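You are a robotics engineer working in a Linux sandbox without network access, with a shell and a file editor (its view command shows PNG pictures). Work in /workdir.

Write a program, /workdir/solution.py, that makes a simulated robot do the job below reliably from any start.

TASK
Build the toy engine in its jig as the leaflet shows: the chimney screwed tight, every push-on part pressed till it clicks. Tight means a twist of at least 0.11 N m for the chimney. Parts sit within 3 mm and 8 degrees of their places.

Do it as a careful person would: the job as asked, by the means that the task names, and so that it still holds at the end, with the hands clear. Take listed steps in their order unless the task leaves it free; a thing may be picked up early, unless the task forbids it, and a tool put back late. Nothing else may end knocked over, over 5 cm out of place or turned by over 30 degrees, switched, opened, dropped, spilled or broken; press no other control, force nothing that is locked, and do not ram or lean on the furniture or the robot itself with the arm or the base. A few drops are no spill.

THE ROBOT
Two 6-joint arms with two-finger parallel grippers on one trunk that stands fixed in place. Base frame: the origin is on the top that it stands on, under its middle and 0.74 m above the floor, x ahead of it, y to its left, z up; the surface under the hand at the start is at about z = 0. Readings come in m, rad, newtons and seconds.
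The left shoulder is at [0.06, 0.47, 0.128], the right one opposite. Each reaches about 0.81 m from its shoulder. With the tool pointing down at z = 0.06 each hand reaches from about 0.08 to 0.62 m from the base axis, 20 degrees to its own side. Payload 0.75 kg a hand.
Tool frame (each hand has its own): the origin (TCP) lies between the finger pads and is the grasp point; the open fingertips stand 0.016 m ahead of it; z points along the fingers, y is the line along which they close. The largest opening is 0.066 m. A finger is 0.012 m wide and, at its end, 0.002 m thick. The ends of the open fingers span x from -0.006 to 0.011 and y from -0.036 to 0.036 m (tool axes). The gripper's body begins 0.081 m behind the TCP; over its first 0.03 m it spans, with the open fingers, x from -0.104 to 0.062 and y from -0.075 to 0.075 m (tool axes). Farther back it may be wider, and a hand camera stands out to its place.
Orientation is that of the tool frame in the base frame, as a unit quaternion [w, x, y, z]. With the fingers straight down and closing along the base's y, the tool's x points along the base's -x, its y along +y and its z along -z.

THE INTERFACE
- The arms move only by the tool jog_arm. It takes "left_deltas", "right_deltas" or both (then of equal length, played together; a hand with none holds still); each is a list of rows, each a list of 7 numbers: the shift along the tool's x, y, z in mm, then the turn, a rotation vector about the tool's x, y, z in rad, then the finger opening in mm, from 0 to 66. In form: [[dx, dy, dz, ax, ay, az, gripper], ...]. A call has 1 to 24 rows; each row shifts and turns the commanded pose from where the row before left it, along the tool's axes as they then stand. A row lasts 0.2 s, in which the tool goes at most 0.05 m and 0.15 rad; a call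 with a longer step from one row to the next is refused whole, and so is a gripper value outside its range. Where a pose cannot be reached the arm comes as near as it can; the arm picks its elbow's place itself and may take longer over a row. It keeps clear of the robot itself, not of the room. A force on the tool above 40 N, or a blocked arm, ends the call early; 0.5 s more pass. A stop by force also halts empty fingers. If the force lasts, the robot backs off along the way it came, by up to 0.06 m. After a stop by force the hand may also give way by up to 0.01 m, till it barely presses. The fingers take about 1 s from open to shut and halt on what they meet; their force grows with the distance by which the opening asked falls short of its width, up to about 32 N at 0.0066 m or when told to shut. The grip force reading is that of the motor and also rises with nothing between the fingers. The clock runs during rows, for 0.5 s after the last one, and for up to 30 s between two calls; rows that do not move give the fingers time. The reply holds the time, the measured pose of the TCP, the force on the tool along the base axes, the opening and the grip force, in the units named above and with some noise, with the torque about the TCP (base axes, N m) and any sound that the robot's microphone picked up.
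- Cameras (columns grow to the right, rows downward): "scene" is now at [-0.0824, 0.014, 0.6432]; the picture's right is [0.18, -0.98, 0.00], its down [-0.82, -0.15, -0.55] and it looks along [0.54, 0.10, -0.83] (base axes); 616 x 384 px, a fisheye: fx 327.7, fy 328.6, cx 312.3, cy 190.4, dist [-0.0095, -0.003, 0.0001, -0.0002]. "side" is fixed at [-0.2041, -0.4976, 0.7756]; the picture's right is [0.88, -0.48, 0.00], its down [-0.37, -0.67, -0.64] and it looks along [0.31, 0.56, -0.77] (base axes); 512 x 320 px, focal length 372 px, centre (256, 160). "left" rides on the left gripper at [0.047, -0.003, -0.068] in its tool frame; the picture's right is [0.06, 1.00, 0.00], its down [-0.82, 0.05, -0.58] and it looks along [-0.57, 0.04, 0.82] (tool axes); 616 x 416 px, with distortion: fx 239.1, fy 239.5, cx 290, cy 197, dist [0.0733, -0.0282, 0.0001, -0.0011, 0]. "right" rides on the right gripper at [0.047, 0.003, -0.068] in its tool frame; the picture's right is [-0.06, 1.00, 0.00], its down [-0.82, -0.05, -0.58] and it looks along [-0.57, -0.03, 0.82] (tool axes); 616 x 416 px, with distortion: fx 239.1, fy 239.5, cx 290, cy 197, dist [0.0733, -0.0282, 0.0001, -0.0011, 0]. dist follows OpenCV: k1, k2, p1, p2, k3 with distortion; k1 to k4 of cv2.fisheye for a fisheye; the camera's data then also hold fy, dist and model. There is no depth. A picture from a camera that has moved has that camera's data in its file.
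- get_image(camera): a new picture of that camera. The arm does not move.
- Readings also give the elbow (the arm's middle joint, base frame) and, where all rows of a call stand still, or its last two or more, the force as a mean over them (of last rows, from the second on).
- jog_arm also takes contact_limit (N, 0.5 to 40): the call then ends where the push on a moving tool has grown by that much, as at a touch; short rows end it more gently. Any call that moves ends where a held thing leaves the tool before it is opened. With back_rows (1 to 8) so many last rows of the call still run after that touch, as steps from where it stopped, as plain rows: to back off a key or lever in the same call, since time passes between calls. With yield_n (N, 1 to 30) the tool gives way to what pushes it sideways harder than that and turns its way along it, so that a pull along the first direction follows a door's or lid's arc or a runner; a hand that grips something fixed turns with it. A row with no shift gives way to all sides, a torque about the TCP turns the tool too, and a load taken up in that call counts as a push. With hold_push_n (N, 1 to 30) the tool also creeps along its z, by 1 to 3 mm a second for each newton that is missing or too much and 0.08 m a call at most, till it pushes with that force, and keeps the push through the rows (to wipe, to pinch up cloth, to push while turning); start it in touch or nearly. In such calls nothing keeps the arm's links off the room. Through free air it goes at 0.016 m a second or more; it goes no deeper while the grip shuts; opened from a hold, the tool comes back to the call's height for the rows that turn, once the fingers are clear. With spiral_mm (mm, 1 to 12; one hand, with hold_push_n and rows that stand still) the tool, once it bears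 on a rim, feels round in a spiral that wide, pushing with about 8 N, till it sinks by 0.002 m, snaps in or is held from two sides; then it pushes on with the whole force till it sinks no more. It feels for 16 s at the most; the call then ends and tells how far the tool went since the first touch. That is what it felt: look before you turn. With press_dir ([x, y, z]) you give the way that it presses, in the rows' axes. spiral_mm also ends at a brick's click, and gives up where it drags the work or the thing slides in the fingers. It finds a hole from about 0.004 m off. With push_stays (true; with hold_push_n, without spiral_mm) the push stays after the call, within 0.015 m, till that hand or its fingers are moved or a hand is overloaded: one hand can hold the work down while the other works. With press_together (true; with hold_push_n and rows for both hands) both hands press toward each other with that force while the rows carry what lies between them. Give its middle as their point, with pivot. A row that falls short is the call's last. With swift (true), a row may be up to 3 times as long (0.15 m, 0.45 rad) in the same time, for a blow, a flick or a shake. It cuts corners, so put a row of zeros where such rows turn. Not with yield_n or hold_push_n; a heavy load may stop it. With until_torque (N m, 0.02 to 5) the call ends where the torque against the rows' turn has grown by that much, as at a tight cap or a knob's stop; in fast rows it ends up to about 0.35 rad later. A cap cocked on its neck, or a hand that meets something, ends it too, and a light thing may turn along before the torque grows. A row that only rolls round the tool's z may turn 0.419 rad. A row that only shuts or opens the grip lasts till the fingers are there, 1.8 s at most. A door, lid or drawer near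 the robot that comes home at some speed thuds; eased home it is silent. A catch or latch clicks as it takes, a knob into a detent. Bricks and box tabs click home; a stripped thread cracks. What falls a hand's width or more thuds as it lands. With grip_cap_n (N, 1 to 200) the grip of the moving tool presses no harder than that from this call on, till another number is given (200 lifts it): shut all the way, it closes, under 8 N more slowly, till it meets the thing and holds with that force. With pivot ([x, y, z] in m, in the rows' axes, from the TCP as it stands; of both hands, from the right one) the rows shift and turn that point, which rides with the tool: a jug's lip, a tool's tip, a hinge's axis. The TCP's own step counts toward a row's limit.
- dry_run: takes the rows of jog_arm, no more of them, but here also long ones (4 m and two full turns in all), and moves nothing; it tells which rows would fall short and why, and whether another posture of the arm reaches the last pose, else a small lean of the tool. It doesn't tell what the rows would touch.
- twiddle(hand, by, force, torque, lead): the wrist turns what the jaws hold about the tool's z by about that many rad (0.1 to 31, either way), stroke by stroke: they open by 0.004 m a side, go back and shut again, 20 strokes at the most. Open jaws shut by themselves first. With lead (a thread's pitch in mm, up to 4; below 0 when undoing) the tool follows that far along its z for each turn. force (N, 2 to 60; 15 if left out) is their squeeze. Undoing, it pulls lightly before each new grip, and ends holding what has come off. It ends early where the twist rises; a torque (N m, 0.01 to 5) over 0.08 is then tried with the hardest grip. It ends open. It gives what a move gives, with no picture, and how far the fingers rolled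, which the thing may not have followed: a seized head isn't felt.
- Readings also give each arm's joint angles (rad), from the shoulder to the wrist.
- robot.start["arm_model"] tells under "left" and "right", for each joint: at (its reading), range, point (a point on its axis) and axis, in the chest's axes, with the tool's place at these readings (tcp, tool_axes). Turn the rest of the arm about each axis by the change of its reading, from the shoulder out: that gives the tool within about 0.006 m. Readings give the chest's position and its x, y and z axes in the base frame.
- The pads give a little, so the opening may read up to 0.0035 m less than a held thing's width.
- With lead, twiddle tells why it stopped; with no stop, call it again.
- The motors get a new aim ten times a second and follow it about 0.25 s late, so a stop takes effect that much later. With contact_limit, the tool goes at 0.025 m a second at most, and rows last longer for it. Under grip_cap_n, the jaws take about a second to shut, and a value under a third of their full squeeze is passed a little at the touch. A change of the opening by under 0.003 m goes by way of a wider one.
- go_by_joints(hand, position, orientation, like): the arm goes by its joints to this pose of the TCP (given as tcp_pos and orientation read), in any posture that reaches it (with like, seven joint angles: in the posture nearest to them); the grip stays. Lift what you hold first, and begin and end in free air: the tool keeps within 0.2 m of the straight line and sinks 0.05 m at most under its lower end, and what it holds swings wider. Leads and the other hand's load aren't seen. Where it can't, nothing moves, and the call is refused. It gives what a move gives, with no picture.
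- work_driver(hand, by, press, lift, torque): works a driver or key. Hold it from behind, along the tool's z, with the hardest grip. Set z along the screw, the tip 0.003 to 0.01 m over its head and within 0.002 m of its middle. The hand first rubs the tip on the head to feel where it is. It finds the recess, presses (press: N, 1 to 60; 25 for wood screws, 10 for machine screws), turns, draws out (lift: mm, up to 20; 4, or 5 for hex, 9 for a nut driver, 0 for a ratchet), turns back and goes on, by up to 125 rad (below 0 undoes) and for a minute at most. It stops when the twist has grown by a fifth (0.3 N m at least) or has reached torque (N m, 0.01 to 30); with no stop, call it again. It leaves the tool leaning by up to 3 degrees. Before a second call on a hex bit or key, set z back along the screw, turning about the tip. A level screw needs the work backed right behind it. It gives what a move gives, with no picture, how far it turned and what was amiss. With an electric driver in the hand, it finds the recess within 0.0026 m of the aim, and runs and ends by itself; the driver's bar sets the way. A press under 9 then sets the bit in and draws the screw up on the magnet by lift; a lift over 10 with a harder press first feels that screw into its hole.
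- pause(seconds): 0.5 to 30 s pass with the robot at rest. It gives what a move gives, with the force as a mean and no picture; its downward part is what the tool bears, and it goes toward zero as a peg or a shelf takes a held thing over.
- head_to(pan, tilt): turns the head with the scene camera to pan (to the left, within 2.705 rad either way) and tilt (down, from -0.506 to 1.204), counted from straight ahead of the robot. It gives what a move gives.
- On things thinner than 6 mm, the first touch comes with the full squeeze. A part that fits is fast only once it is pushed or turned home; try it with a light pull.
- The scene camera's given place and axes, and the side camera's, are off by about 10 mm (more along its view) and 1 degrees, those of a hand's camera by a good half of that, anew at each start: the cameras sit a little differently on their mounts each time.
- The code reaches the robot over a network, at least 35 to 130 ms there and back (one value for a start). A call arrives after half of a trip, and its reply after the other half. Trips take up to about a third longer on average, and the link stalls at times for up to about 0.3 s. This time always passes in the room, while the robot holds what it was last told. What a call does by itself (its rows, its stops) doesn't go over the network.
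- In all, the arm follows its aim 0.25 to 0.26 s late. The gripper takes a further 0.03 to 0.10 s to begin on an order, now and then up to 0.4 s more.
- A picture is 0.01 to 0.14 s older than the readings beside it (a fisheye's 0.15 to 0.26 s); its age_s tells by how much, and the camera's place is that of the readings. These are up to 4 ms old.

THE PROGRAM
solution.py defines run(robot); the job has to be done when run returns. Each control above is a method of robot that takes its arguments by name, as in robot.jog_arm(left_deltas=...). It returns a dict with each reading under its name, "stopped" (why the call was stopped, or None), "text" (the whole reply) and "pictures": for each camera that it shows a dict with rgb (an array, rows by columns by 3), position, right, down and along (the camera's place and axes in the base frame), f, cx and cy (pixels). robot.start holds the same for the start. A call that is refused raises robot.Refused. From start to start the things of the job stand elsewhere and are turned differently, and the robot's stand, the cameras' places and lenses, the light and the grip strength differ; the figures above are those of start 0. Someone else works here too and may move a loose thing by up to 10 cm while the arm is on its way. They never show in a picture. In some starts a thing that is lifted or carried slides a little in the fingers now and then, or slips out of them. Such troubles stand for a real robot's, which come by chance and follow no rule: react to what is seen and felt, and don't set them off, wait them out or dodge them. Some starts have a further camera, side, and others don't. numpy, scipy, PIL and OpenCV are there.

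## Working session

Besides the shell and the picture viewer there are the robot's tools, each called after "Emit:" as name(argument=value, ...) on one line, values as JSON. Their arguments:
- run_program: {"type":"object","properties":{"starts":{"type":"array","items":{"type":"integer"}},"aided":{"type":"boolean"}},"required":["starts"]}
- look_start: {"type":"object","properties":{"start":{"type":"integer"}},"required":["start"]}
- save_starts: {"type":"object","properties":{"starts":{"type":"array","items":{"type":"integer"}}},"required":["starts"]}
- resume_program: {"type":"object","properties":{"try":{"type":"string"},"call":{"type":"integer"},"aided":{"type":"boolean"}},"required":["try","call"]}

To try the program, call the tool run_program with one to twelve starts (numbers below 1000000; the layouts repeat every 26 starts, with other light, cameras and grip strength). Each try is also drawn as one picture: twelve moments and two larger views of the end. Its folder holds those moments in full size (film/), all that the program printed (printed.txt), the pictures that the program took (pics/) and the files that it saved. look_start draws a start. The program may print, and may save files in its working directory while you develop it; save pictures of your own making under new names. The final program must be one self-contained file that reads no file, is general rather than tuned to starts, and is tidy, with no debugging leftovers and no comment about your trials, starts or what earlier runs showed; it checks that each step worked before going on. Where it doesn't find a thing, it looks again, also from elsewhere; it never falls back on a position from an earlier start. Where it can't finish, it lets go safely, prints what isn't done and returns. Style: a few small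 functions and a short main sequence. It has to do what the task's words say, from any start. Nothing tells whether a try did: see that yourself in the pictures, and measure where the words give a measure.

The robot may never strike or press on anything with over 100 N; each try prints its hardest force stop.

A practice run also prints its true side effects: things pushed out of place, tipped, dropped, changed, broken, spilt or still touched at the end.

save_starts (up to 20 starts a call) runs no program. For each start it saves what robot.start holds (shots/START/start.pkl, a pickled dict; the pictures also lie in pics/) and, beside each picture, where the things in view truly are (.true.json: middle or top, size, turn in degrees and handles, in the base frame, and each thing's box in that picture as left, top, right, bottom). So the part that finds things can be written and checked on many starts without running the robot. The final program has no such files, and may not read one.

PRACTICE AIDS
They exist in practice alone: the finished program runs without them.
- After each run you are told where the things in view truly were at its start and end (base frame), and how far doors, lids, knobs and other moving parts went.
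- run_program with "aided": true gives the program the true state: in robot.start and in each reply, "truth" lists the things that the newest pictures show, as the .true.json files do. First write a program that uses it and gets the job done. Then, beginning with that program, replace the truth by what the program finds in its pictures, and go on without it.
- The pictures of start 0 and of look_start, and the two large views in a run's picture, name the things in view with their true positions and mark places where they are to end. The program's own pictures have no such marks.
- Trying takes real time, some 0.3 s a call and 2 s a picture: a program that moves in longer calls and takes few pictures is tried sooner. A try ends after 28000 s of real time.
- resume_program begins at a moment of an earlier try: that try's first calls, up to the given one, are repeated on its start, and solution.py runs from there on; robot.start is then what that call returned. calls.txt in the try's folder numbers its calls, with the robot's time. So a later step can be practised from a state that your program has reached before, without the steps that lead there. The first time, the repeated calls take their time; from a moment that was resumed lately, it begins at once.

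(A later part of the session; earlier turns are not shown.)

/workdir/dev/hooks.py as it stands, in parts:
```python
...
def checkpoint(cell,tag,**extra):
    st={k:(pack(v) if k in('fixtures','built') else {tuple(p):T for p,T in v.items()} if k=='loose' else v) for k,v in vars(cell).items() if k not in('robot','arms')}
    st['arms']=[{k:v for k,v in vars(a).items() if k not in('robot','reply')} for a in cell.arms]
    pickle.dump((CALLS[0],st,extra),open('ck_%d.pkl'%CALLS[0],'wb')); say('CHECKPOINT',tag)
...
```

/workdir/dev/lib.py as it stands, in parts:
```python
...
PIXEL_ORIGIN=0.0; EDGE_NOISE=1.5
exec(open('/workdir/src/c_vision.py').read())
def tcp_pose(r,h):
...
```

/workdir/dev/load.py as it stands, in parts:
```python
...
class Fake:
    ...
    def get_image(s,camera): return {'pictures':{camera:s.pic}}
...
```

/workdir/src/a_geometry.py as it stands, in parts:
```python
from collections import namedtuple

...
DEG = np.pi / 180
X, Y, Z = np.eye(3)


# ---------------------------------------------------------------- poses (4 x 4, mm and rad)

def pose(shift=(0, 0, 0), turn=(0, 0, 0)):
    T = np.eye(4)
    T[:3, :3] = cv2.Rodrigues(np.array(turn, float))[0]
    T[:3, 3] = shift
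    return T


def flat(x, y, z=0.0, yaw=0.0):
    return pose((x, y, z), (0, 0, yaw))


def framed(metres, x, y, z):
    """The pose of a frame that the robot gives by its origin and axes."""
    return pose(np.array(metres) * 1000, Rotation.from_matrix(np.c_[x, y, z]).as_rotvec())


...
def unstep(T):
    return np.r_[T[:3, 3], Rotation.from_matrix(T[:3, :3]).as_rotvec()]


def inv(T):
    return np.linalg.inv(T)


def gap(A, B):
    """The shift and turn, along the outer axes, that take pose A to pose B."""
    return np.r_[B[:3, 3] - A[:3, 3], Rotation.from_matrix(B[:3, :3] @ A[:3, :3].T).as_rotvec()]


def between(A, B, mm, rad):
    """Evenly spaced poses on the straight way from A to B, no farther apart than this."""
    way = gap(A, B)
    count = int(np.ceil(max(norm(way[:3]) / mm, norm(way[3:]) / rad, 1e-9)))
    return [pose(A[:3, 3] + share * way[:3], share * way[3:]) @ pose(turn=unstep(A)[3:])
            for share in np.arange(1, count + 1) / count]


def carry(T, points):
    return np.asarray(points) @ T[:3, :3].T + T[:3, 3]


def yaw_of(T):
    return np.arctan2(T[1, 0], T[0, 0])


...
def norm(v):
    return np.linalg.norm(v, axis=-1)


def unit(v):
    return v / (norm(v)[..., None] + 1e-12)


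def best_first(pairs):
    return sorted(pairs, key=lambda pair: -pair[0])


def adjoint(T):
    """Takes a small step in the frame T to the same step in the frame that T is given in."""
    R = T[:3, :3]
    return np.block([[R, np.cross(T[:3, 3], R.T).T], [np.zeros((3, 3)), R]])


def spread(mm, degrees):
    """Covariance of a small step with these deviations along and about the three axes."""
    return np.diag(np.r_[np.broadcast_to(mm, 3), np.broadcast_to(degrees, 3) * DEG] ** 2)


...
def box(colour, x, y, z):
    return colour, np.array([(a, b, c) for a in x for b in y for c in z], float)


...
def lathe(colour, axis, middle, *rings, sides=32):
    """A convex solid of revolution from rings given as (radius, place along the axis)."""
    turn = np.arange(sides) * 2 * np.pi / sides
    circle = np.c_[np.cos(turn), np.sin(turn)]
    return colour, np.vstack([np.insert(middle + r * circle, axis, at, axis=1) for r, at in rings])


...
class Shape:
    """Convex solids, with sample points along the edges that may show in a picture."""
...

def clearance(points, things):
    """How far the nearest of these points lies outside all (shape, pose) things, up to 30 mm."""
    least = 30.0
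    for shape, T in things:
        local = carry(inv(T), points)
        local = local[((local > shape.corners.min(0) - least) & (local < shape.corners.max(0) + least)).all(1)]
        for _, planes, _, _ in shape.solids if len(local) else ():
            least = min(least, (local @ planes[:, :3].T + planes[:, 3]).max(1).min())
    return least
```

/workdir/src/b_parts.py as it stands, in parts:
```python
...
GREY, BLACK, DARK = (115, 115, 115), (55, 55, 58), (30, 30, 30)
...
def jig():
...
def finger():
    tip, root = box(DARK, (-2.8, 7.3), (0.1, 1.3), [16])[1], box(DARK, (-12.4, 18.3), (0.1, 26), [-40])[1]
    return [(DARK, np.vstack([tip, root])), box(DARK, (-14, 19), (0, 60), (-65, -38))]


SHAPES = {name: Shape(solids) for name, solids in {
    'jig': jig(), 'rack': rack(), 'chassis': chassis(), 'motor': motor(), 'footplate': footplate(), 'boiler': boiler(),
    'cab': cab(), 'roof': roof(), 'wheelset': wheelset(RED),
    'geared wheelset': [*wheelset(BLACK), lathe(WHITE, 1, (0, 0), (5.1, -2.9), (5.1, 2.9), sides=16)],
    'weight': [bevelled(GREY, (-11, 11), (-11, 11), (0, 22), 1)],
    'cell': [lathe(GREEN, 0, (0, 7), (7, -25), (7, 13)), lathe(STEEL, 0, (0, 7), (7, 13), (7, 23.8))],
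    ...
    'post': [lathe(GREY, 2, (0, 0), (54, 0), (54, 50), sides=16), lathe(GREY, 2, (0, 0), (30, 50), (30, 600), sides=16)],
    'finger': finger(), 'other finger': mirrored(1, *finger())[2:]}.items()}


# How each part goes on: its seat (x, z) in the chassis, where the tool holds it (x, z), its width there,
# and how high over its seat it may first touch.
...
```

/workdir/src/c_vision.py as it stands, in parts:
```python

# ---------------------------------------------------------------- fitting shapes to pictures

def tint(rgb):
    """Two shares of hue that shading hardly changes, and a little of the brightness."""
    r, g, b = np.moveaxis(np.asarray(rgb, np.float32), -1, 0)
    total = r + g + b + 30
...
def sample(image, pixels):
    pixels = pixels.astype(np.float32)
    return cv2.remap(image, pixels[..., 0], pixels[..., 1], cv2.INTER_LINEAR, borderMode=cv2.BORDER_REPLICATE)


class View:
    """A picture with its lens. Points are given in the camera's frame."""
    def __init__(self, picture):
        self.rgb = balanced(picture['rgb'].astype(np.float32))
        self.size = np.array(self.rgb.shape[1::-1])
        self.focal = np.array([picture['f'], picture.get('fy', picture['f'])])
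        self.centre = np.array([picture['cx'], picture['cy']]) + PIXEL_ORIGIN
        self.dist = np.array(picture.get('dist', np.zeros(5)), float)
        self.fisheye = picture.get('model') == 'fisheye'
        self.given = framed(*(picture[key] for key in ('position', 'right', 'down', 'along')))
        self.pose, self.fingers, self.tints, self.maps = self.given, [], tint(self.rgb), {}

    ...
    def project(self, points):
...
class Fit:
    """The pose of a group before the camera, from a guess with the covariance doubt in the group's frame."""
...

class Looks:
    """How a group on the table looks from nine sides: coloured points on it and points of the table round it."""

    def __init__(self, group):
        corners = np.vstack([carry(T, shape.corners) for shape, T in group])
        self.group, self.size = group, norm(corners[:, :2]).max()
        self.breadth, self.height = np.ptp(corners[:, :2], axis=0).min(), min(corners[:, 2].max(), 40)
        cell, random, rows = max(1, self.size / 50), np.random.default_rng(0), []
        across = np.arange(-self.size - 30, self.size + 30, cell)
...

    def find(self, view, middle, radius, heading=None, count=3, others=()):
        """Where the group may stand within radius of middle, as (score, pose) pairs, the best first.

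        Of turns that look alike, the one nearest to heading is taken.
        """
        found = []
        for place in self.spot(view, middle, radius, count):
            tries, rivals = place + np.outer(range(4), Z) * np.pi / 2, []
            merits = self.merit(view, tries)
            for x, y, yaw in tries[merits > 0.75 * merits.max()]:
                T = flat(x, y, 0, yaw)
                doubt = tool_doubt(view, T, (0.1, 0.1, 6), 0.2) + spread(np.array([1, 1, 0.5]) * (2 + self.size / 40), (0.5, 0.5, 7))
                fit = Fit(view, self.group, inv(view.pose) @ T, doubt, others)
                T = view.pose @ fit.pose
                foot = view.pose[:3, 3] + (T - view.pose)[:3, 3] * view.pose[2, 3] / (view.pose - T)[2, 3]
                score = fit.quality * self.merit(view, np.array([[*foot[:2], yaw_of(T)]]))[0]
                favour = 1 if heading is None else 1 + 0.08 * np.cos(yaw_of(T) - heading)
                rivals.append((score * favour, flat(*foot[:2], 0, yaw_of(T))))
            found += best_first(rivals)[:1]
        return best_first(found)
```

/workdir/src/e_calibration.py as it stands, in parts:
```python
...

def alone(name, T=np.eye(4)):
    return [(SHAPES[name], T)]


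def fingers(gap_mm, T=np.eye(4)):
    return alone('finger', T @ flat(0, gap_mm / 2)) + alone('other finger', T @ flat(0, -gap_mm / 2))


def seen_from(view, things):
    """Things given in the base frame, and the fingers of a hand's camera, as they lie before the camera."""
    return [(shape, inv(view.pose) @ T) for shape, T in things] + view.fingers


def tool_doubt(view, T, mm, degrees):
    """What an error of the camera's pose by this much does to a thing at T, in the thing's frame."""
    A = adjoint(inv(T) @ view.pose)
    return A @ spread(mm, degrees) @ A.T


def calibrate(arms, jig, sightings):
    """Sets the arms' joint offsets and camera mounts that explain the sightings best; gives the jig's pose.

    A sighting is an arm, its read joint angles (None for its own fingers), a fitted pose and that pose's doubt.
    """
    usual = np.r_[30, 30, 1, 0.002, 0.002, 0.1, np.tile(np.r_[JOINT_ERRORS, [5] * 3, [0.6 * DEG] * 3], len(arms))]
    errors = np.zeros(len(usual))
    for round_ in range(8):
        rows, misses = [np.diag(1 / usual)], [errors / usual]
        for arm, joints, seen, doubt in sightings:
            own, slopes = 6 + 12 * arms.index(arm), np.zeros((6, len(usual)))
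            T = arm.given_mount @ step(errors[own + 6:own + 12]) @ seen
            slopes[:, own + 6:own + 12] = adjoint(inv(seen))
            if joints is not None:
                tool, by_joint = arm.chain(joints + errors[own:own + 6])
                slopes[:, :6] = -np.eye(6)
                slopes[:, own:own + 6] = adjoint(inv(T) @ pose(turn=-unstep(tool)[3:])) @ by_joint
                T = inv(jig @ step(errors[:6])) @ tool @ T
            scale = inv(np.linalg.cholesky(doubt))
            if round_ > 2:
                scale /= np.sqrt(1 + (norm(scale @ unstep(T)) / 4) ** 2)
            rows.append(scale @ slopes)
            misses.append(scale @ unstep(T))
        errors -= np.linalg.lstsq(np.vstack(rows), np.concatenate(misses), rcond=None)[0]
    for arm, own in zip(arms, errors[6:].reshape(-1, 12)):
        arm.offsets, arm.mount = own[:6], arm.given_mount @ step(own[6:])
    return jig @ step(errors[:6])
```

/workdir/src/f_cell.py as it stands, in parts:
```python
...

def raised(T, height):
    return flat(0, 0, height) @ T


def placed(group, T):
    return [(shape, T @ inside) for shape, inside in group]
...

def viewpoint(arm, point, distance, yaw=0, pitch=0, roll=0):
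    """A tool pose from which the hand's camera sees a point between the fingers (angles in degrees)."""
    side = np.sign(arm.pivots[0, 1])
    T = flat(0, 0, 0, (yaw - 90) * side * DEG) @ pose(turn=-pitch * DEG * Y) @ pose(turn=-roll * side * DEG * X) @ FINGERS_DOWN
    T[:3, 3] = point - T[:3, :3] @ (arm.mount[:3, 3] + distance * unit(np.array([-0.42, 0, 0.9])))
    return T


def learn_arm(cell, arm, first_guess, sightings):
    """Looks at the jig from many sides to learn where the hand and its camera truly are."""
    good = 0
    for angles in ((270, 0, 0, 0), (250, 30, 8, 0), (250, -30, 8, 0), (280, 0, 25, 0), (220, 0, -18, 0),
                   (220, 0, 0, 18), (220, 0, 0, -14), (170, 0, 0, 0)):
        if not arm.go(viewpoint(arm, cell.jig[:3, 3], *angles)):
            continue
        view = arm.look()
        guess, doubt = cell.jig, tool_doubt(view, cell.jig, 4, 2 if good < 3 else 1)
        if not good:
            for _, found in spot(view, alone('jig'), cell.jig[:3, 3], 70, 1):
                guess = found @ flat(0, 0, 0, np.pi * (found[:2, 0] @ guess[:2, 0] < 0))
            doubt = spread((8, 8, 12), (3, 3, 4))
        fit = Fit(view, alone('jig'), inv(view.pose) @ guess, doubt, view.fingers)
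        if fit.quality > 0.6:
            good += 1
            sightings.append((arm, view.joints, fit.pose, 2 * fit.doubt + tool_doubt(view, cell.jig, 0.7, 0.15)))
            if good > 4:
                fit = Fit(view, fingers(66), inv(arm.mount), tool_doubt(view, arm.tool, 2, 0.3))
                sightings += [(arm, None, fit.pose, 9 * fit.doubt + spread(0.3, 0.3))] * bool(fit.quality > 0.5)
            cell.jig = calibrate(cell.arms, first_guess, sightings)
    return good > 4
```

```bash
cd /workdir; rm -rf dev/src_old2; cp -r src dev/src_old2; python - <<'E'
s=open('src/a_geometry.py').read()
a=s.index("def clearance("); 
s=s[:a]+'''def clearance(points, things, far=30.0):
    """How far each point lies outside all (shape, pose) things, up to far."""
    least = np.full(points.shape[:-1], far)
    for shape, T in things:
        local = carry(inv(T), points)
        near = ((local > shape.corners.min(0) - far) & (local < shape.corners.max(0) + far)).all(-1)
        for _, planes, _, _ in shape.solids if near.any() else ():
            least[near] = np.minimum(least[near], (local[near] @ planes[:, :3].T + planes[:, 3]).max(1))
    return least
'''
s=s.replace('''def framed(''','''def raised(T, height):
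    return flat(0, 0, height) @ T


def framed(''')
s=s.replace('''X, Y, Z = np.eye(3)
''','''X, Y, Z = np.eye(3)


class Trouble(Exception):
    """A step did not work."""
''')
open('src/a_geometry.py','w').write(s)

s=open('src/b_parts.py').read()
s=s.replace("""    'finger': finger(),""","""    'shoulder': [lathe(DARK, 2, (0, 0), (88, 0), (80, 115), (65, 180), sides=16)],
    'finger': finger(),""")
a=s.index("# How each part goes on")
s=s[:a]+'''def alone(name, T=np.eye(4)):
    return [(SHAPES[name], T)]


def placed(group, T):
    return [(shape, T @ inside) for shape, inside in group]


def fingers(gap_mm):
    return alone('finger', flat(0, gap_mm / 2)) + alone('other finger', flat(0, -gap_mm / 2))


# The leaflet's steps. seat: the part's place (x, z) in the chassis; hold: where the fingertips lie on it (x, z);
# entry: how high over its seat it may first touch; hover: how high it is lined up; lean: of the hand, to the front.
Part = namedtuple('Part', 'name seat hold width entry hover lean clicks', defaults=(0, False))
BED, DECK, RACK = 21.4, 32, 26
WORKS = [Part('chassis', (0, 0), (0, 4), 40, 10, 25),
         Part('geared wheelset', (-40, 7.7), (0, -10), 57, 31, 46),
         Part('wheelset', (4, 7.7), (0, -10), 57, 31, 46),
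         Part('wheelset', (48, 7.7), (0, -10), 57, 31, 46),
         Part('motor', (-56.5, 8.3), (-9, 4.5), 19.5, 10, 28),
         Part('weight', (65.7, 2.4), (0, 13), 22, 11, 34),
         Part('cell', (2.8, 10.8), (0, 3.5), 14, 13, 28)]
BODY = [Part('footplate', (0, DECK - 16.6), (-18, 11), 58, 7, 22, clicks=True),
        Part('boiler', (27.1, DECK), (21, 15), 36, 53, 64),
        Part('chimney', (55.8, DECK + 41.8), (0, 8), 20, 11, 24),
        Part('dome', (19.9, DECK + 41.8), (0, 2.5), 19, 8, 22, clicks=True),
        Part('headlamp', (78.3, DECK), (2, 4), 14, 7, 30, lean=20, clicks=True),
        Part('bunker', (-72.6, DECK), (0, 7), 46, 7, 22, lean=12, clicks=True),
        Part('cab', (-38.9, DECK), (0, 20), 50, 7, 50, lean=6, clicks=True),
        Part('roof', (-38.9, DECK + 37.5), (0, 4), 55, 7, 22, lean=6, clicks=True)]
SLOTS = dict(zip(WORKS[1:4], (0, -52, 52)))
'''
open('src/b_parts.py','w').write(s)

s=open('src/c_vision.py').read()
s=s.replace(" + PIXEL_ORIGIN","")
s=s.replace('''fitting shapes to pictures
''','''fitting shapes to pictures

EDGE_NOISE = 1.5  # pixels

''')
s=s.replace("def find(self, view, middle, radius, heading=None, count=3, others=()):","def find(self, view, middle, radius, heading=0.0, bias=0.08, count=3):")
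s=s.replace("Of turns that look alike, the one nearest to heading is taken.","Turns near to heading are favoured by the share bias.")
s=s.replace("inv(view.pose) @ T, doubt, others)","inv(view.pose) @ T, doubt, view.fingers)")
s=s.replace("""                favour = 1 if heading is None else 1 + 0.08 * np.cos(yaw_of(T) - heading)
                rivals.append((score * favour, flat(""","""                rivals.append((score * (1 + bias * np.cos(yaw_of(T) - heading)), flat(""")
s=s.replace('''class Looks:''','''def seen_from(view, things):
    """Things given in the base frame, and the fingers of a hand's camera, as they lie before the camera."""
    return placed(things, inv(view.pose)) + view.fingers


def doubt_at(T, frame, mm, degrees):
    """What a small step of a frame, with these deviations, does to a thing at T that goes with it."""
    A = adjoint(inv(T) @ frame)
    return A @ spread(mm, degrees) @ A.T


class Looks:''')
s=s.replace("tool_doubt(view, T, ","doubt_at(T, view.pose, ")
open('src/c_vision.py','w').write(s)

s=open('src/e_calibration.py').read()
a=s.index("def alone("); b=s.index("def calibrate(")
s=s[:a]+s[b:]
s+='''

def viewpoint(arm, point, distance, yaw=0, pitch=0, roll=0):
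    """A tool pose from which the hand's camera sees a point between the fingers (angles in degrees)."""
    T = (flat(0, 0, 0, (yaw - 90) * arm.outward * DEG) @ pose(turn=-pitch * DEG * Y)
         @ pose(turn=-roll * arm.outward * DEG * X) @ FINGERS_DOWN)
    T[:3, 3] = point - T[:3, :3] @ (arm.mount[:3, 3] + distance * unit(np.array([-0.42, 0, 0.9])))
    return T


def learn_arm(bench, arm, first_guess, sightings):
    """Looks at the jig from many sides to learn where the hand and its camera truly are."""
    good = 0
    for angles in ((270, 0, 0, 0), (250, 30, 8, 0), (250, -30, 8, 0), (280, 0, 25, 0), (220, 0, -18, 0),
                   (220, 0, 0, 18), (220, 0, 0, -14), (170, 0, 0, 0)):
        target = viewpoint(arm, bench.jig[:3, 3], *angles)
        if bench.room(arm, [target], 66).min() < 15 or not arm.allows([target]):
            continue
        arm.go(target)
        view = arm.look()
        guess, doubt = bench.jig, doubt_at(bench.jig, view.pose, 4, 2 if good < 3 else 1)
        if not good:
            for _, found in Looks(alone('jig')).find(view, bench.jig[:3, 3], 80, count=1):
                guess = found @ flat(0, 0, 0, np.pi * (found[:2, 0] @ guess[:2, 0] < 0))
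            doubt = spread((8, 8, 12), (3, 3, 4))
        fit = Fit(view, alone('jig'), inv(view.pose) @ guess, doubt, view.fingers)
        say('jig', angles, fit.quality)
        if fit.quality > 0.55:
            good += 1
            sightings.append((arm, view.joints, fit.pose, 2 * fit.doubt + doubt_at(bench.jig, view.pose, 0.7, 0.15)))
            if good > 3:
                fit = Fit(view, fingers(66), inv(arm.mount), doubt_at(arm.tool, view.pose, 2, 0.3))
                sightings += [(arm, None, fit.pose, 9 * fit.doubt + spread(0.3, 0.3))] * bool(fit.quality > 0.5)
            bench.jig = calibrate(bench.arms, first_guess, sightings)
    say('learnt', six(bench.jig), arm.offsets / DEG, six(inv(arm.given_mount) @ arm.mount))
    if good < 5:
        raise Trouble(f'the {arm.side} hand does not see the jig well enough')
'''
open('src/e_calibration.py','w').write(s)
E
cat > src/d_arm.py <<'E'


# ---------------------------------------------------------------- the arms

JOINTS = [0, 1, 3, 4, 5, 6]
TRAIL = np.array([1.5, 11, 6, 2, 2.5, 2.5]) / 1000  # how far friction keeps each joint behind its aim (rad)
STIFFNESS = np.array([43, 265, 227, 10, 37, 10])  # N m / rad
FINGERS_DOWN = pose(turn=np.pi * Y)
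PAD = flat(2.3, 0, 16)  # the middle of the fingertips in the tool's frame


class Arm:
    """One arm. Its true joint angles are the read ones plus offsets; all poses asked of it are true ones."""

    def __init__(self, robot, side):
        start, model = robot.start, robot.start['arm_model'][side]
        chest = framed(start['chest position'], *start['chest axes'])
        self.robot, self.side, self.opening, self.held, self.clicked = robot, side, 66.0, None, False
        self.axes = unit(np.array(model['axis'])[JOINTS] @ chest[:3, :3].T)
        self.pivots = carry(chest, np.array(model['point'])[JOINTS] * 1000)
        self.outward = np.sign(self.pivots[0, 1])
        self.rest, self.limits = np.array(model['at'])[JOINTS], np.array(model['range'])[JOINTS]
        self.rest_tool = chest @ framed(model['tcp'], *model['tool_axes'])
        self.given_mount = inv(self.rest_tool) @ View(start['pictures'][side]).given
        self.mount, self.offsets = self.given_mount, np.zeros(6)
        self.note(start)
        self.command = pose(self.tool[:3, 3] + 6 * Z) @ FINGERS_DOWN
        self.sag, self.trail = self.joints - self.solve(self.command, self.joints), TRAIL

    def chain(self, joints):
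        """The tool's pose at these joint angles, how each joint moves it, and where the elbow is."""
        T, axes, pivots = np.eye(4), [], []
        for axis, pivot, angle in zip(self.axes, self.pivots, joints - self.rest):
            axes.append(T[:3, :3] @ axis)
            pivots.append(carry(T, pivot))
            T = T @ pose(pivot, axis * angle) @ pose(-pivot)
        T = T @ self.rest_tool
        return T, np.c_[np.cross(axes, T[:3, 3] - pivots), axes].T, pivots[2]

    def solve(self, target, joints):
        """The joint angles near these that give the pose, or None."""
        for _ in range(25):
            T, slopes, _ = self.chain(joints)
            change = np.linalg.lstsq(slopes, gap(T, target), rcond=None)[0]
            joints = joints + change / max(1, abs(change).max() / 0.4)
            if abs(change).max() < 1e-4:
                return joints
        return None

    def note(self, reply):
        w, *xyz = reply[self.side + '_orientation']
        read = pose(np.array(reply[self.side + '_tcp_pos']) * 1000, Rotation.from_quat([*xyz, w]).as_rotvec())
        rough = np.array(reply[self.side + '_joint angles'])[JOINTS]
        fine = self.solve(read, rough)
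        self.joints = rough if fine is None else fine
        self.gap = reply[self.side + '_finger_gap'] * 1000
        self.twist = -read[:3, 2] @ reply[self.side + '_torque']
        self.clicked |= 'heard: snap' in reply['text']
        self.reply = reply

    @property
    def tool(self):
        return self.chain(self.joints + self.offsets)[0]

    @property
    def aim(self):
        """The read joint angles at which the arm would come to rest but for friction."""
        joints = self.solve(self.command, self.joints)
        return self.joints if joints is None else joints + self.sag

    def look(self):
        """A new picture, with the pose of the camera that took it."""
        view = View(self.robot.get_image(camera=self.side)['pictures'][self.side])
        view.joints, view.pose, view.fingers = self.joints, self.tool @ self.mount, placed(fingers(self.gap), inv(self.mount))
        return view

    def deltas(self, poses):
        return {self.side + '_deltas': [[*unstep(inv(a) @ b).tolist(), float(self.opening)] for a, b in zip(poses, poses[1:])]}

    def send(self, aims, **options):
        """Plays these aims; tells whether they ran to their end. A stop that was not asked for is a trouble."""
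        poses = [self.command]
        for aim in aims:
            poses += between(poses[-1], self.chain(aim - self.sag)[0], 48, 0.145)
        for first in range(0, len(poses) - 1, 24):
            self.note(self.robot.jog_arm(**self.deltas(poses[first:first + 25]), **options))
            stop = self.reply['stopped'] or 'out of reach' * ('out of reach' in self.reply['text'])
            if stop:
                self.command = self.chain(self.joints)[0]
                if 'torque grew' in stop:
                    return False
                raise Trouble(stop)
        self.command = poses[-1]
        return True

    def route(self, targets, pace):
        """Read joint angles along straight lines through these poses, or None where one is out of reach."""
        T, joints, way = self.tool, self.joints + self.offsets, []
        for target in targets:
            for T in between(T, target, pace, pace / 300):
                joints = self.solve(T, joints)
                if joints is None or ((joints - self.offsets)[:, None] * (1, -1) < self.limits * (1, -1) + 0.02).any():
                    return None
                way.append(joints - self.offsets)
        return way

    def strain(self, way):
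        """What it costs that the elbow sticks out past the shoulder, where the room isn't known."""
        if way is None:
            return np.inf
        out = max(self.outward * (self.chain(joints)[2] - self.pivots[0])[1] for joints in way)
        return max(out - 35, 0) ** 2 / 50

    def allows(self, targets):
        """Whether the arm can pass through these poses without meeting the robot."""
        way = self.route(targets, 120)
        if way is None or len(way) > 24:
            return False
        poses = [self.command, *[self.chain(joints - self.sag)[0] for joints in way]]
        return 'would fall short' not in self.robot.dry_run(**self.deltas(poses))['text']

    def go(self, *targets, pace=35, free=True):
        """Moves through these poses, each joint's aim leading it by as much as it trails; learns that in free air."""
        way = self.route(targets, pace)
        if way is None:
            raise Trouble('out of reach')
        before = [self.joints, *way][-min(len(way) + 1, 3)]
        moves = np.diff([self.joints, *way], axis=0)
        sense = np.clip(np.where(abs(moves) > 0.001, moves, way - self.joints) / 0.001, -1, 1)
        aims = list(way + sense * self.trail)
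        self.send(aims + aims[-1:] * 2)
        if free:
            lag, moved = aims[-1] - self.joints, self.joints - before
            sense = np.sign(np.where(abs(moved) > 0.002, moved, lag))
            excess = lag - np.where(abs(moved) > 0.002, sense * self.trail, lag.clip(-self.trail, self.trail))
            self.sag = self.sag - 0.6 * excess
            self.trail = (self.trail + 0.1 * sense * excess * (pace < 10)).clip(0.5 * TRAIL, 1.6 * TRAIL)

    def ease(self, target, within=(0.5, 0.6, 1.5)):
        """Creeps to a pose nearby till it is within so many mm."""
        for _ in range(5):
            if (abs(gap(self.tool, target)) > np.r_[within, [0.6 * DEG] * 3]).any():
                self.go(target, pace=4)

    def grip(self, opening):
        self.opening = min(opening, 66)
        self.send([self.aim] * 3)

    def push(self, force):
        """Bears down with this force (N) and none sideways, by aiming the soft joints beyond where they are."""
        torque = self.chain(self.joints + self.offsets)[1][2] * -force / 1000
        aim = self.joints + torque / STIFFNESS + self.trail * np.clip(torque, -1, 1)
        self.send([*np.linspace(self.aim, aim, 5)[1:], aim, aim])
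E
rm src/f_cell.py; cat > src/f_bench.py <<'E'


# ---------------------------------------------------------------- the work place

HAND = np.vstack([Shape([solid], 14).points for solid in (
    box(DARK, (-24, 24), (-75, 75), (-111, -81)), box(DARK, (-112, -20), (-22, 22), (-150, -95)),
    box(DARK, (20, 62), (-14, 14), (-90, -60)), box(DARK, (-40, 40), (-40, 40), (-230, -111)))])
FINGER = Shape([(DARK, np.vstack([box(DARK, (-4, 8.5), (0, 2), [16])[1], box(DARK, (-19, 25), (0, 30), [-40])[1]]))], 5).points
HEAD_TURNS = ((0, 1.2), (0.8, 1.1), (-0.8, 1.1), (0, 0.8), (2, 1.2), (-2, 1.2))


def seat_of(part):
    return flat(part.seat[0], 0, part.seat[1])


def upright(part):
    """The part's pose where it stands on the table at the origin."""
    return flat(0, 0, -SHAPES[part.name].corners[:, 2].min())


class Bench:
    """The robot, and what it knows of the things round it."""

    def __init__(self, robot):
        self.robot, self.arms = robot, [Arm(robot, 'left'), Arm(robot, 'right')]
        self.jig = self.engine = None
        self.todo, self.loose, self.built = WORKS + BODY, {}, []
        self.fixtures = alone('post') + [(SHAPES['shoulder'], flat(*arm.pivots[0, :2])) for arm in self.arms]

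    def others(self, but=None):
        """All things that stand about, as (shape, pose) pairs."""
        loose = [(SHAPES[part.name], T) for part, T in self.loose.items() if part != but]
        return self.fixtures + loose + placed(self.built, self.engine)

    def room(self, arm, poses, opening, but=None):
        """How near the hand, with what it holds, comes to anything at each of these poses."""
        points = [HAND, FINGER + (0, opening / 2, 0), FINGER * (1, -1, 1) - (0, opening / 2, 0)]
        if arm.held is not None:
            shape = SHAPES[self.todo[0].name]
            points.append(carry(arm.held, shape.points[::len(shape.points) // 200 + 1]))
        return clearance(np.array([carry(T, np.vstack(points)) for T in poses]), self.others(but)).min(1)

    def plan(self, arm, target, then=()):
        """The way up, across and down to a pose that keeps clearest of everything and allows what comes then."""
        start, ways = arm.tool, []
        for height in (0, 90, 120, 150, 190, 240):
            first, last = (raised(T, max(height - T[2, 3], 0)) for T in (start, target))
            half = gap(first, last) / 2
            for aside in (0 * X, half[:3] * (1, -1, 0), half[:3] * (-1, 1, 0), 60 * X, -60 * X):
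                way = [first, pose(first[:3, 3] + half[:3] + aside, half[3:]) @ pose(turn=unstep(first)[3:]), last, target]
                poses = [T for a, b in zip([start, *way], way) for T in between(a, b, 15, 0.12)]
                crowding = np.maximum(22 - self.room(arm, poses, max(arm.opening, arm.gap)), 0)
                ways.append((-len(poses) - (crowding ** 2).sum() / 8, way))
        ways = [(merit - arm.strain(arm.route(way, 100)), way) for merit, way in best_first(ways)[:12]]
        return next((way for merit, way in best_first(ways)[:5] if merit > -np.inf and arm.allows([*way, *then])), None)

    def travel(self, arm, target):
        way = self.plan(arm, target)
        if way is None:
            raise Trouble('no clear way')
        say('way', [T[:3, 3].round() for T in way])
        arm.go(*way)

    def park(self, arm):
        """Takes the hand out of the way, and out of the view of the head's camera."""
        target = flat(230, 430 * arm.outward, 260, -90 * DEG * arm.outward) @ FINGERS_DOWN
        if self.jig is None:
            arm.go(flat(230, arm.tool[1, 3], 290) @ FINGERS_DOWN, target)
        elif norm(gap(arm.tool, target)[:3]) > 60:
            self.travel(arm, target)

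    def head_views(self):
        """Pictures from the head in one direction after another, set right by the jig once that is known."""
        for arm in self.arms:
            self.park(arm)
        for pan, tilt in HEAD_TURNS:
            self.robot.head_to(pan=pan, tilt=tilt)
            view = View(self.robot.get_image(camera='scene')['pictures']['scene'])
            if self.jig is not None:
                group = alone('jig') + placed(self.built, flat(0, 0, BED))
                fit = Fit(view, group, inv(view.pose) @ self.jig, doubt_at(self.jig, view.pose, (10, 10, 15), 1))
                say('anchor', fit.quality, six(inv(view.pose) @ self.jig @ inv(fit.pose)))
                view.pose = self.jig @ inv(fit.pose) if fit.quality > 0.35 else view.pose
            yield view

    def find(self, group, least, bias=0.08):
        """Where a large thing stands, and the picture that shows it; None if no picture does."""
        for view in self.head_views():
            middle, heading = (np.zeros(3), 0) if self.jig is None else (self.jig[:3, 3], yaw_of(self.jig))
            for score, T in Looks(group).find(view, middle, 520, heading, bias)[:1]:
                say('large', score, six(T))
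                if score > least:
                    return T, view
        return None, None

    def find_jig(self):
        """The jig's front is the end with the red arrow."""
        T, view = self.find(alone('jig'), 0.25)
        if T is None:
            raise Trouble('the jig is not to be seen')
        arrow = np.array([[(end * x, y, 5.4) for x in (98, 101, 104) for y in (-3, 0, 3)] for end in (1, -1)])
        redness = sample(view.tints, view.project(carry(inv(view.pose) @ T, arrow)))[..., 0].max(1)
        say('arrow', redness)
        self.jig = T @ flat(0, 0, 0, np.pi * redness.argmax())

    def find_fixtures(self):
        """The leaflet on its stand, and the rack with the wheelsets."""
        self.fixtures = self.fixtures[:3] + alone('jig', self.jig)
        leaflet, _ = self.find(alone('leaflet'), 0.2, bias=1)
        rack, _ = self.find(alone('rack') + [(SHAPES[part.name], flat(x, 0, RACK)) for part, x in SLOTS.items()], 0.1)
        if leaflet is not None:
            self.fixtures += alone('leaflet', leaflet)
        if rack is not None:
            rack = rack @ flat(0, 0, 0, np.pi * (rack[:2, 0] @ self.jig[:2, 0] < 0))
            self.fixtures += alone('rack', rack)
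            self.loose = {part: rack @ flat(x, 0, RACK) for part, x in SLOTS.items()}

    def survey(self, wanted):
        """Finds anew the parts on the table, the large ones first, looking round till the wanted one is among them."""
        self.loose = {part: T for part, T in self.loose.items() if T[2, 3] > RACK - 3}
        for view in self.head_views():
            for part in sorted(set(self.todo) - set(self.loose), key=lambda part: -np.ptp(SHAPES[part.name].corners, axis=0).prod()):
                for score, T in Looks(alone(part.name, upright(part))).find(view, self.jig[:3, 3], 520, yaw_of(self.jig)):
                    if score > 0.1 and clearance(T[None, :3, 3] + 5 * Z, self.others())[0] > 8:
                        say('survey', part.name, score, six(T)[[0, 1, 5]])
                        self.loose[part] = T @ upright(part)
                        break
            if wanted in self.loose:
                return
        raise Trouble('it is not to be seen')
E
cat > src/g_work.py <<'E'


# ---------------------------------------------------------------- picking up and putting down

ROUND = ('chimney', 'dome')


def grasp_of(part, turn=0, lean=None):
    """The tool's pose in the part's frame, and the part's width there; by default as it is held to go on."""
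    corners = SHAPES[part.name].corners
    (x, z), width = part.hold, part.width
    if turn % 180:
        x, width = (corners[:, 0].max() + corners[:, 0].min()) / 2, np.ptp(corners[:, 0])
    lean, z = (part.lean, z) if lean is None else (lean, z + abs(lean) / 15)
    tool = flat(x, 0, z, turn * DEG) @ pose(turn=lean * DEG * Y) @ flat(0, 0, 0, np.pi * (part in BODY)) @ FINGERS_DOWN
    return tool @ inv(PAD) @ flat(PAD[0, 3] * (part.name == 'chimney'), 0), width


def cramp(bench, arm, T, width, part):
    """How awkward it is for the hand to open round the part at this pose."""
    return arm.strain((arm.route([T], 150) or [None])[-1:] if arm.route([T], 150) else None) + \
        max(10 - bench.room(arm, [T], min(width + 12, 66), part)[0], 0) ** 2 / 2


def hover_over(bench, arm, part):
    """Brings the open hand over the part, for the least awkward grasp that the arm can take."""
    where = bench.loose[part]
    grasps = [(15, *grasp_of(part))] + [(-abs(lean) / 10, *grasp_of(part, turn, lean))
                                        for turn in (0, 90, 180, 270) for lean in (0, -15, 15, -30, 30)]
    grasps = [(merit - cramp(bench, arm, where @ grasp, width, part), grasp, width) for merit, grasp, width in grasps if width < 59]
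    for merit, grasp, width in best_first(grasps)[:8]:
        arm.opening = min(width + 12, 66)
        round_it = [flat(x, y, -2) @ where @ grasp for x, y in ((4, 4), (4, -4), (-4, -4), (-4, 4))]
        way = merit > -80 and bench.plan(arm, raised(where @ grasp, 75), round_it)
        say('grasp', merit, six(grasp), way and [T[:3, 3].round() for T in way])
        if way:
            arm.go(*way)
            return grasp, width
    raise Trouble('the hand cannot get at it')


def see_loose(bench, view, part, mm):
    """Sets the loose part's pose from a picture; tells whether it shows there."""
    where = bench.loose[part]
    fit = Fit(view, alone(part.name), inv(view.pose) @ where, spread((mm, mm, 1), (0.4, 0.4, mm)), seen_from(view, bench.others(part)))
    seen = view.pose @ fit.pose
    say('see', part.name, fit.quality, fit.count, six(inv(where) @ seen))
    bench.loose[part] = flat(*seen[:3, 3], yaw_of(where if part.name in ROUND else seen))
    return fit.quality > 0.35


def reach_for(bench, arm, part):
    """Follows the part to where it now lies, till the hand stands over it; gives the grasp and its width."""
    for _ in range(5):
        if part not in bench.loose:
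            bench.survey(part)
        if part.name in ROUND:
            bench.loose[part] = flat(*bench.loose[part][:3, 3], yaw_of(bench.jig))
        expected = bench.loose[part]
        grasp, width = hover_over(bench, arm, part)
        view = arm.look()
        if expected[2, 3] < RACK - 3:
            found = Looks(alone(part.name, upright(part))).find(view, expected[:3, 3], 110, yaw_of(bench.jig), count=2)
            say('near', [(round(score, 2), six(inv(expected) @ T)[[0, 1, 5]]) for score, T in found])
            for _, T in found[:1]:
                bench.loose[part] = flat(*T[:2, 3], 0, yaw_of(expected if part.name in ROUND else T)) @ upright(part)
        if not see_loose(bench, view, part, 3):
            del bench.loose[part]
        elif (abs(gap(expected, bench.loose[part])) < (10, 10, 10, 1, 1, 10 * DEG)).all():
            return grasp, width
    raise Trouble('it is not where it seemed to be')


def pick(bench, arm, part):
    """Picks the part up; tells whether it is held the way that it goes on."""
    grasp, width = reach_for(bench, arm, part)
    above = min(SHAPES[part.name].corners[:, 2].max() - part.hold[1], 30) + 8
    for height in (above, 0):
        arm.go(raised(bench.loose[part] @ grasp, height + 2), pace=10)
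        arm.ease(raised(bench.loose[part] @ grasp, height), (1, 1, 1))
        if height and not see_loose(bench, arm.look(), part, 1.5):
            raise Trouble('it has been moved')
    held = inv(arm.tool) @ bench.loose[part]
    arm.grip(0)
    say('gripped', arm.gap, six(inv(grasp) @ inv(held)))
    if not -4.5 < arm.gap - width < 2.5:
        raise Trouble('the fingers missed it')
    del bench.loose[part]
    arm.held = held @ flat(0, 0, 0)
    arm.held[1, 3] = inv(grasp)[1, 3]
    see_held(bench, arm, arm.look(), 1)
    arm.go(raised(arm.tool, 30), pace=8)
    return np.allclose(grasp, grasp_of(part)[0])


def see_held(bench, arm, view, slack):
    """Sets the held part's pose in the hand from a picture; it may have slid by about slack mm, or by much more."""
    fits = []
    for mm in (slack, 5):
        doubt = doubt_at(arm.held, PAD, (mm, 0.4, mm), (0.4, 1.5 * mm, 0.4))
        fits.append(Fit(view, alone(bench.todo[0].name), inv(arm.mount) @ arm.held, doubt, seen_from(view, bench.others()), mm > 0.5))
        if fits[0].quality > 0.6:
            break
    fit = fits[-1] if fits[-1].quality > fits[0].quality + 0.08 else fits[0]
    say('held', [round(fit.quality, 2) for fit in fits], six(inv(arm.held) @ arm.mount @ fit.pose))
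    if fit.quality < 0.3:
        raise Trouble('it does not show in the hand')
    arm.held = arm.mount @ fit.pose


def let_go(arm):
    """Opens just enough to be free, and rises straight out."""
    arm.send([arm.joints] * 2)
    arm.held = None
    arm.grip(arm.gap + 4.5)
    start = arm.tool
    arm.go(raised(start, 18), pace=4, free=False)
    arm.go(raised(start, 40), pace=6)
    arm.opening = min(arm.gap + 16, 66)
    arm.go(raised(start, 55), pace=12)


def put_aside(bench, arm, part):
    """Stands the held part on a free spot of the table where it is easy to take hold of."""
    grasp, width = grasp_of(part)
    corners, side, spots = SHAPES[part.name].corners[::3], 1 if part in BODY else -1, []
    for x, y, turn in product(range(140, 300, 30), range(-150, 160, 30), (0, -25, 25)):
        where = bench.jig @ flat(side * x, y, 0, turn * DEG) @ upright(part)
        crowding = 30 - clearance(carry(where, corners), bench.others()).min()
        spots.append((-crowding - abs(turn) / 10 - norm(gap(arm.tool, where)[:2]) / 100, where))
    spots = [(merit - cramp(bench, arm, where @ grasp, width, part) - cramp(bench, arm, where @ inv(arm.held), arm.gap, part), where)
             for merit, where in best_first(spots)[:50]]
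    for merit, where in best_first(spots)[:6]:
        way = bench.plan(arm, raised(where @ inv(arm.held), 25), [where @ inv(arm.held), where @ grasp])
        say('spot', merit, six(where), bool(way))
        if way:
            arm.go(*way)
            see_held(bench, arm, arm.look(), 1)
            arm.go(raised(where @ inv(arm.held), 8), pace=5)
            arm.go(raised(where @ inv(arm.held), 1), pace=3)
            arm.push(4)
            bench.loose[part] = where
            return let_go(arm)
    raise Trouble('there is no free spot for it')


# ---------------------------------------------------------------- putting the parts on

def see_engine(bench, view, mm, hidden_by):
    """Sets the engine's pose, as this hand finds it, from a picture."""
    group = bench.built + alone('jig', flat(0, 0, -BED))
    fit = Fit(view, group, inv(view.pose) @ bench.engine, doubt_at(bench.engine, view.pose, mm, 0.25), seen_from(view, hidden_by), mm > 1)
    say('engine', fit.quality, fit.count, np.sqrt(np.diag(fit.doubt))[:3], six(inv(bench.engine) @ view.pose @ fit.pose))
    if fit.quality > 0.35:
        bench.engine = view.pose @ fit.pose


def sight(bench, arm, part, mm):
    view = arm.look()
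    see_held(bench, arm, view, mm / 1.5)
    see_engine(bench, view, mm, alone(part.name, arm.tool @ arm.held))


def over_seat(bench, arm, part, height, x=0, y=0):
    """The tool's pose that holds the part so far from its seat."""
    return bench.engine @ seat_of(part) @ flat(x, y, height) @ inv(arm.held)


def off_seat(bench, part, T):
    """The shift (mm) and turn (degrees) of a part at T from its seat."""
    return unstep(inv(bench.engine @ seat_of(part)) @ T) / (1, 1, 1, DEG, DEG, DEG)


def seated(off):
    return norm(off[:3]) < 2.4 and norm(off[3:]) < 5


def line_up(bench, arm, part):
    """Brings the part over its seat, looking first from beside it, where it hides less of the engine."""
    aside = 32 * np.sign(bench.jig[:2, 1] @ bench.jig[:2, 3])
    bench.travel(arm, over_seat(bench, arm, part, part.hover + 8, y=aside + 10 * np.sign(aside)))
    arm.go(over_seat(bench, arm, part, part.hover, y=aside), pace=5)
    sight(bench, arm, part, 2)
    arm.go(over_seat(bench, arm, part, part.hover), pace=6)
    arm.ease(over_seat(bench, arm, part, part.hover), (1, 1, 3))
    sight(bench, arm, part, 0.7)
    for height in np.arange(part.hover - 8, part.entry + 3, -8):
        arm.go(over_seat(bench, arm, part, height), pace=4)


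def lower(bench, arm, part, x, y):
    """Lowers the part onto its seat and presses it, harder and harder while it goes in; gives the height left."""
    def left():
        return off_seat(bench, part, arm.tool @ arm.held)[2]

    arm.ease(over_seat(bench, arm, part, part.entry + 3, x, y))
    sight(bench, arm, part, 0.6)
    arm.ease(over_seat(bench, arm, part, part.entry, x, y))
    say('entry', off_seat(bench, part, arm.tool @ arm.held))
    arm.clicked = False
    for height in (part.entry - 2.5, *np.arange(part.entry - 5, -1, -7)):
        arm.go(over_seat(bench, arm, part, height, x, y), pace=3, free=False)
        say('down', height, off_seat(bench, part, arm.tool @ arm.held))
        if left() > height + 7:
            break
    for force in (4, 8, 12, 16, 20):
        arm.push(force)
        say('push', force, off_seat(bench, part, arm.tool @ arm.held), arm.reply.get(arm.side + '_mean force'))
        home = arm.clicked if part.clicks else left() < (5.5 if part.name == 'chimney' else 1.2)
        if force > 4 and (home or left() > part.entry - 3):
            break
    arm.send([arm.joints] * 3)


def insert(bench, arm, part):
    """Tries till the part is home, each time lifting it and aiming a little elsewhere."""
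    for x, y in ((0, 0), (0, 0), (0.8, 0), (-0.8, 0), (0, 0.8), (0, -0.8)):
        lower(bench, arm, part, x, y)
        sight(bench, arm, part, 1.2)
        off = off_seat(bench, part, arm.tool @ arm.held)
        say('relaxed', off, arm.clicked)
        if arm.clicked or (not part.clicks and seated(off - np.r_[0, 0, 4 * (part.name == 'chimney'), 0, 0, 0])):
            return
        arm.go(raised(arm.tool, part.entry + 8 - off[2]), pace=4, free=False)
    raise Trouble('it does not go in')


def screw_down(bench, arm, part):
    """Turns the chimney that stands on its stud, stroke by stroke, till it is tight."""
    roll, place = np.eye(6)[5], (arm.tool @ arm.held)[:3, 3]
    x, y, _ = unit(place * (1, 1, 0)) + unit((place - arm.pivots[0]) * (1, 1, 0))
    arm.held = None
    for stroke in range(24):
        arm.grip(40)
        start = flat(*place + (part.hold[1] + 16 - min(0.3 * stroke, 4)) * Z, np.arctan2(y, x) + 70 * DEG) @ FINGERS_DOWN
        arm.go(start)
        arm.ease(start, (0.7, 0.7, 2))
        arm.grip(0)
        if abs(arm.gap - part.width) > 4.5:
            raise Trouble('the fingers missed it')
        arm.push(4)
        aim = arm.aim
        free = arm.send([aim + roll * angle for angle in np.arange(0.06, 2.1, 0.06)], until_torque=0.12)
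        say('stroke', stroke, free, arm.gap, gap(start, arm.tool)[:3], arm.twist)
        twists = [0, 0]
        while not free and len(twists) < 25:
            arm.send([arm.aim + 0.03 * roll] * 2)
            twists.append(arm.twist)
            if min(twists[-2:]) > 0.22:
                say(np.array(twists))
                return
    raise Trouble('it does not get tight')


def check_seat(bench, arm, part):
    """Looks whether the part, let go, sits in its place."""
    view, expected = arm.look(), bench.engine @ seat_of(part)
    see_engine(bench, view, 1.2, alone(part.name, expected))
    expected = bench.engine @ seat_of(part)
    fit = Fit(view, alone(part.name), inv(view.pose) @ expected, spread((1.5, 1.5, 2), 1.5), seen_from(view, bench.others()))
    off = off_seat(bench, part, view.pose @ fit.pose)
    say('SEAT', part.name, fit.quality, off)
    if fit.quality < 0.3 or not seated(off):
        raise Trouble('it does not sit right')
E
cat > src/h_main.py <<'E'


def get_clear(bench, arm, part):
    """After a trouble: rises, and stands the part aside if it is still in the hand."""
    if arm.held is None or arm.gap < 5:
        return let_go(arm)
    arm.go(raised(arm.tool, 30), pace=5, free=False)
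    see_held(bench, arm, arm.look(), 2)
    put_aside(bench, arm, part)


def put_on(bench, part):
    """Does one step of the leaflet with the arm on that end of the jig, beginning again after a trouble."""
    idle, arm = sorted(bench.arms, key=lambda arm: (arm.pivots[0] @ bench.jig[:3, 0]) * (1 if part in BODY else -1))
    bench.park(idle)
    troubles = 0
    while troubles < 6:
        try:
            if troubles:
                get_clear(bench, arm, part)
            bench.engine = raised(bench.jig, BED)
            if not pick(bench, arm, part):
                put_aside(bench, arm, part)
                if not pick(bench, arm, part):
                    raise Trouble('it lies awkwardly')
            line_up(bench, arm, part)
            insert(bench, arm, part)
            if part.name == 'chimney':
                screw_down(bench, arm, part)
            let_go(arm)
            return check_seat(bench, arm, part)
        except Trouble as trouble:
            troubles += 1
            print(f'{part.name}: {trouble}')
            say('TROUBLE', part.name, trouble)
    raise Trouble(f'the {part.name} could not be put on')


def get_ready(bench):
    """Finds the jig and what stands round it, and calibrates both arms on the jig."""
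    bench.find_jig()
    bench.find_fixtures()
    first_guess, sightings = bench.jig, []
    for arm in bench.arms:
        learn_arm(bench, arm, first_guess, sightings)
        bench.park(arm)
    bench.find_fixtures()


def run(robot):
    bench = Bench(robot)
    try:
        get_ready(bench)
        while bench.todo:
            checkpoint(bench)
            put_on(bench, bench.todo[0])
            bench.built += alone(bench.todo[0].name, seat_of(bench.todo.pop(0)))
        for arm in bench.arms:
            bench.park(arm)
        print('The engine is built.')
    except Trouble as trouble:
        print(f'Stopped: {trouble}. Not put on:', ', '.join(part.name for part in bench.todo))
E
sed -i 's/^from collections import namedtuple/from collections import namedtuple\nfrom itertools import product/' src/a_geometry.py
grep -rh "fall short" runs/*/printed.txt runs/*/log.txt 2>/dev/null | sed 's/[0-9.]\+/N/g' | sort | uniq -c | sort -rn | head -5 | cut -c1-300; ls runs/030_start0; head -c 1500 runs/030_start0/calls.txt
```

```text
      2 [N] left hand would fall short: row N (row N: the arm would meet the robot's body; short by N m and N rad; no clear posture reaches the last pose from here)
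      2 N N right hand would fall short: row N, N, N, N, N, N, N, N, N, N (row N: the arm would meet the robot's body; short by N m and N rad; no clear posture reaches the last pose from here)
      2 N N right hand would fall short: row N, N, N, N, N (row N: the arm would meet the robot's body; short by N m and N rad; no clear posture reaches the last pose from here)
      1 N N right hand would fall short: row N, N, N, N, N, N, N, N, N, N, N, N (row N: the arm would meet the robot's body; short by N m and N rad; no clear posture reaches the last pose from here)
      1 N N right hand would fall short: row N, N, N, N, N, N, N (row N: the arm would meet the robot's body; short by N m and N rad; no clear posture reaches the last pose from here)
calls.txt
ck_518.pkl
ck_536.pkl
ck_564.pkl
film
film.png
log.txt
pics
printed.txt
solution.py
views.pkl
1 4.8 s jog_arm
2 9.0 s jog_arm
3 10.2 s head_to
4 10.2 s get_image
5 13.6 s jog_arm
6 13.8 s get_image
7 16.7 s jog_arm
8 16.7 s get_image
9 19.9 s jog_arm
10 19.9 s get_image
11 22.7 s jog_arm
12 22.7 s get_image
13 25.4 s jog_arm
14 25.5 s get_image
15 27.9 s jog_arm
16 28.0 s get_image
17 30.6 s jog_arm
18 30.6 s get_image
19 32.6 s jog_arm
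20 32.6 s get_image
21 37.4 s jog_arm
22 40.5 s jog_arm
23 40.6 s get_image
24 43.1 s jog_arm
25 43.1 s get_image
26 47.3 s jog_arm
27 47.4 s get_image
28 50.0 s jog_arm
29 50.0 s get_image
30 53.0 s jog_arm
31 53.1 s get_image
32 55.3 s jog_arm
33 55.4 s get_image
34 57.9 s jog_arm
35 58.0 s get_image
36 60.4 s jog_arm
37 60.5 s get_image
38 64.1 s jog_arm
39 64.2 s get_image
40 66.3 s jog_arm
41 67.5 s jog_arm
42 67.6 s get_image
43 70.0 s jog_arm
44 71.2 s jog_arm
45 72.5 s jog_arm
46 72.6 s get_image
47 77.4 s jog_arm
48 77.4 s get_image
49 79.7 s jog_arm
50 81.1 s jog_arm
51 82.3 s jog_arm
52 83.5 s jog_arm
53 84.6 s jog_arm
54 84.7 s get_image
55 86.1 s jog_arm
56 86.1 s get_image
57 87.4 s jog_arm
58 87.5 s get_image
59 88.9 s jog_arm
60 90.1 s jog_arm
61 91.2 s jog_arm
62 92.4 s jog_arm
63 93.6 s jog_arm
64 95.0 s jog_arm
65 96.7 s jog_arm
66 98.5 s jog_arm
67 100.3 s jog_arm
68 102.0 s jog_arm
69 103.8 s jog_arm
70 105.6 s jog_arm
71 106.7 s jog_arm
72 106.8 s get_image
73 109.8 s jog_arm
74 111.8 s jog_arm
75 111.8 s get_image
76 116.7 s jog_arm
77 116.7 s get_image
78 118.7 s jog_arm
79 119.9 s jog_arm
80 120.0 s get_image
8
```

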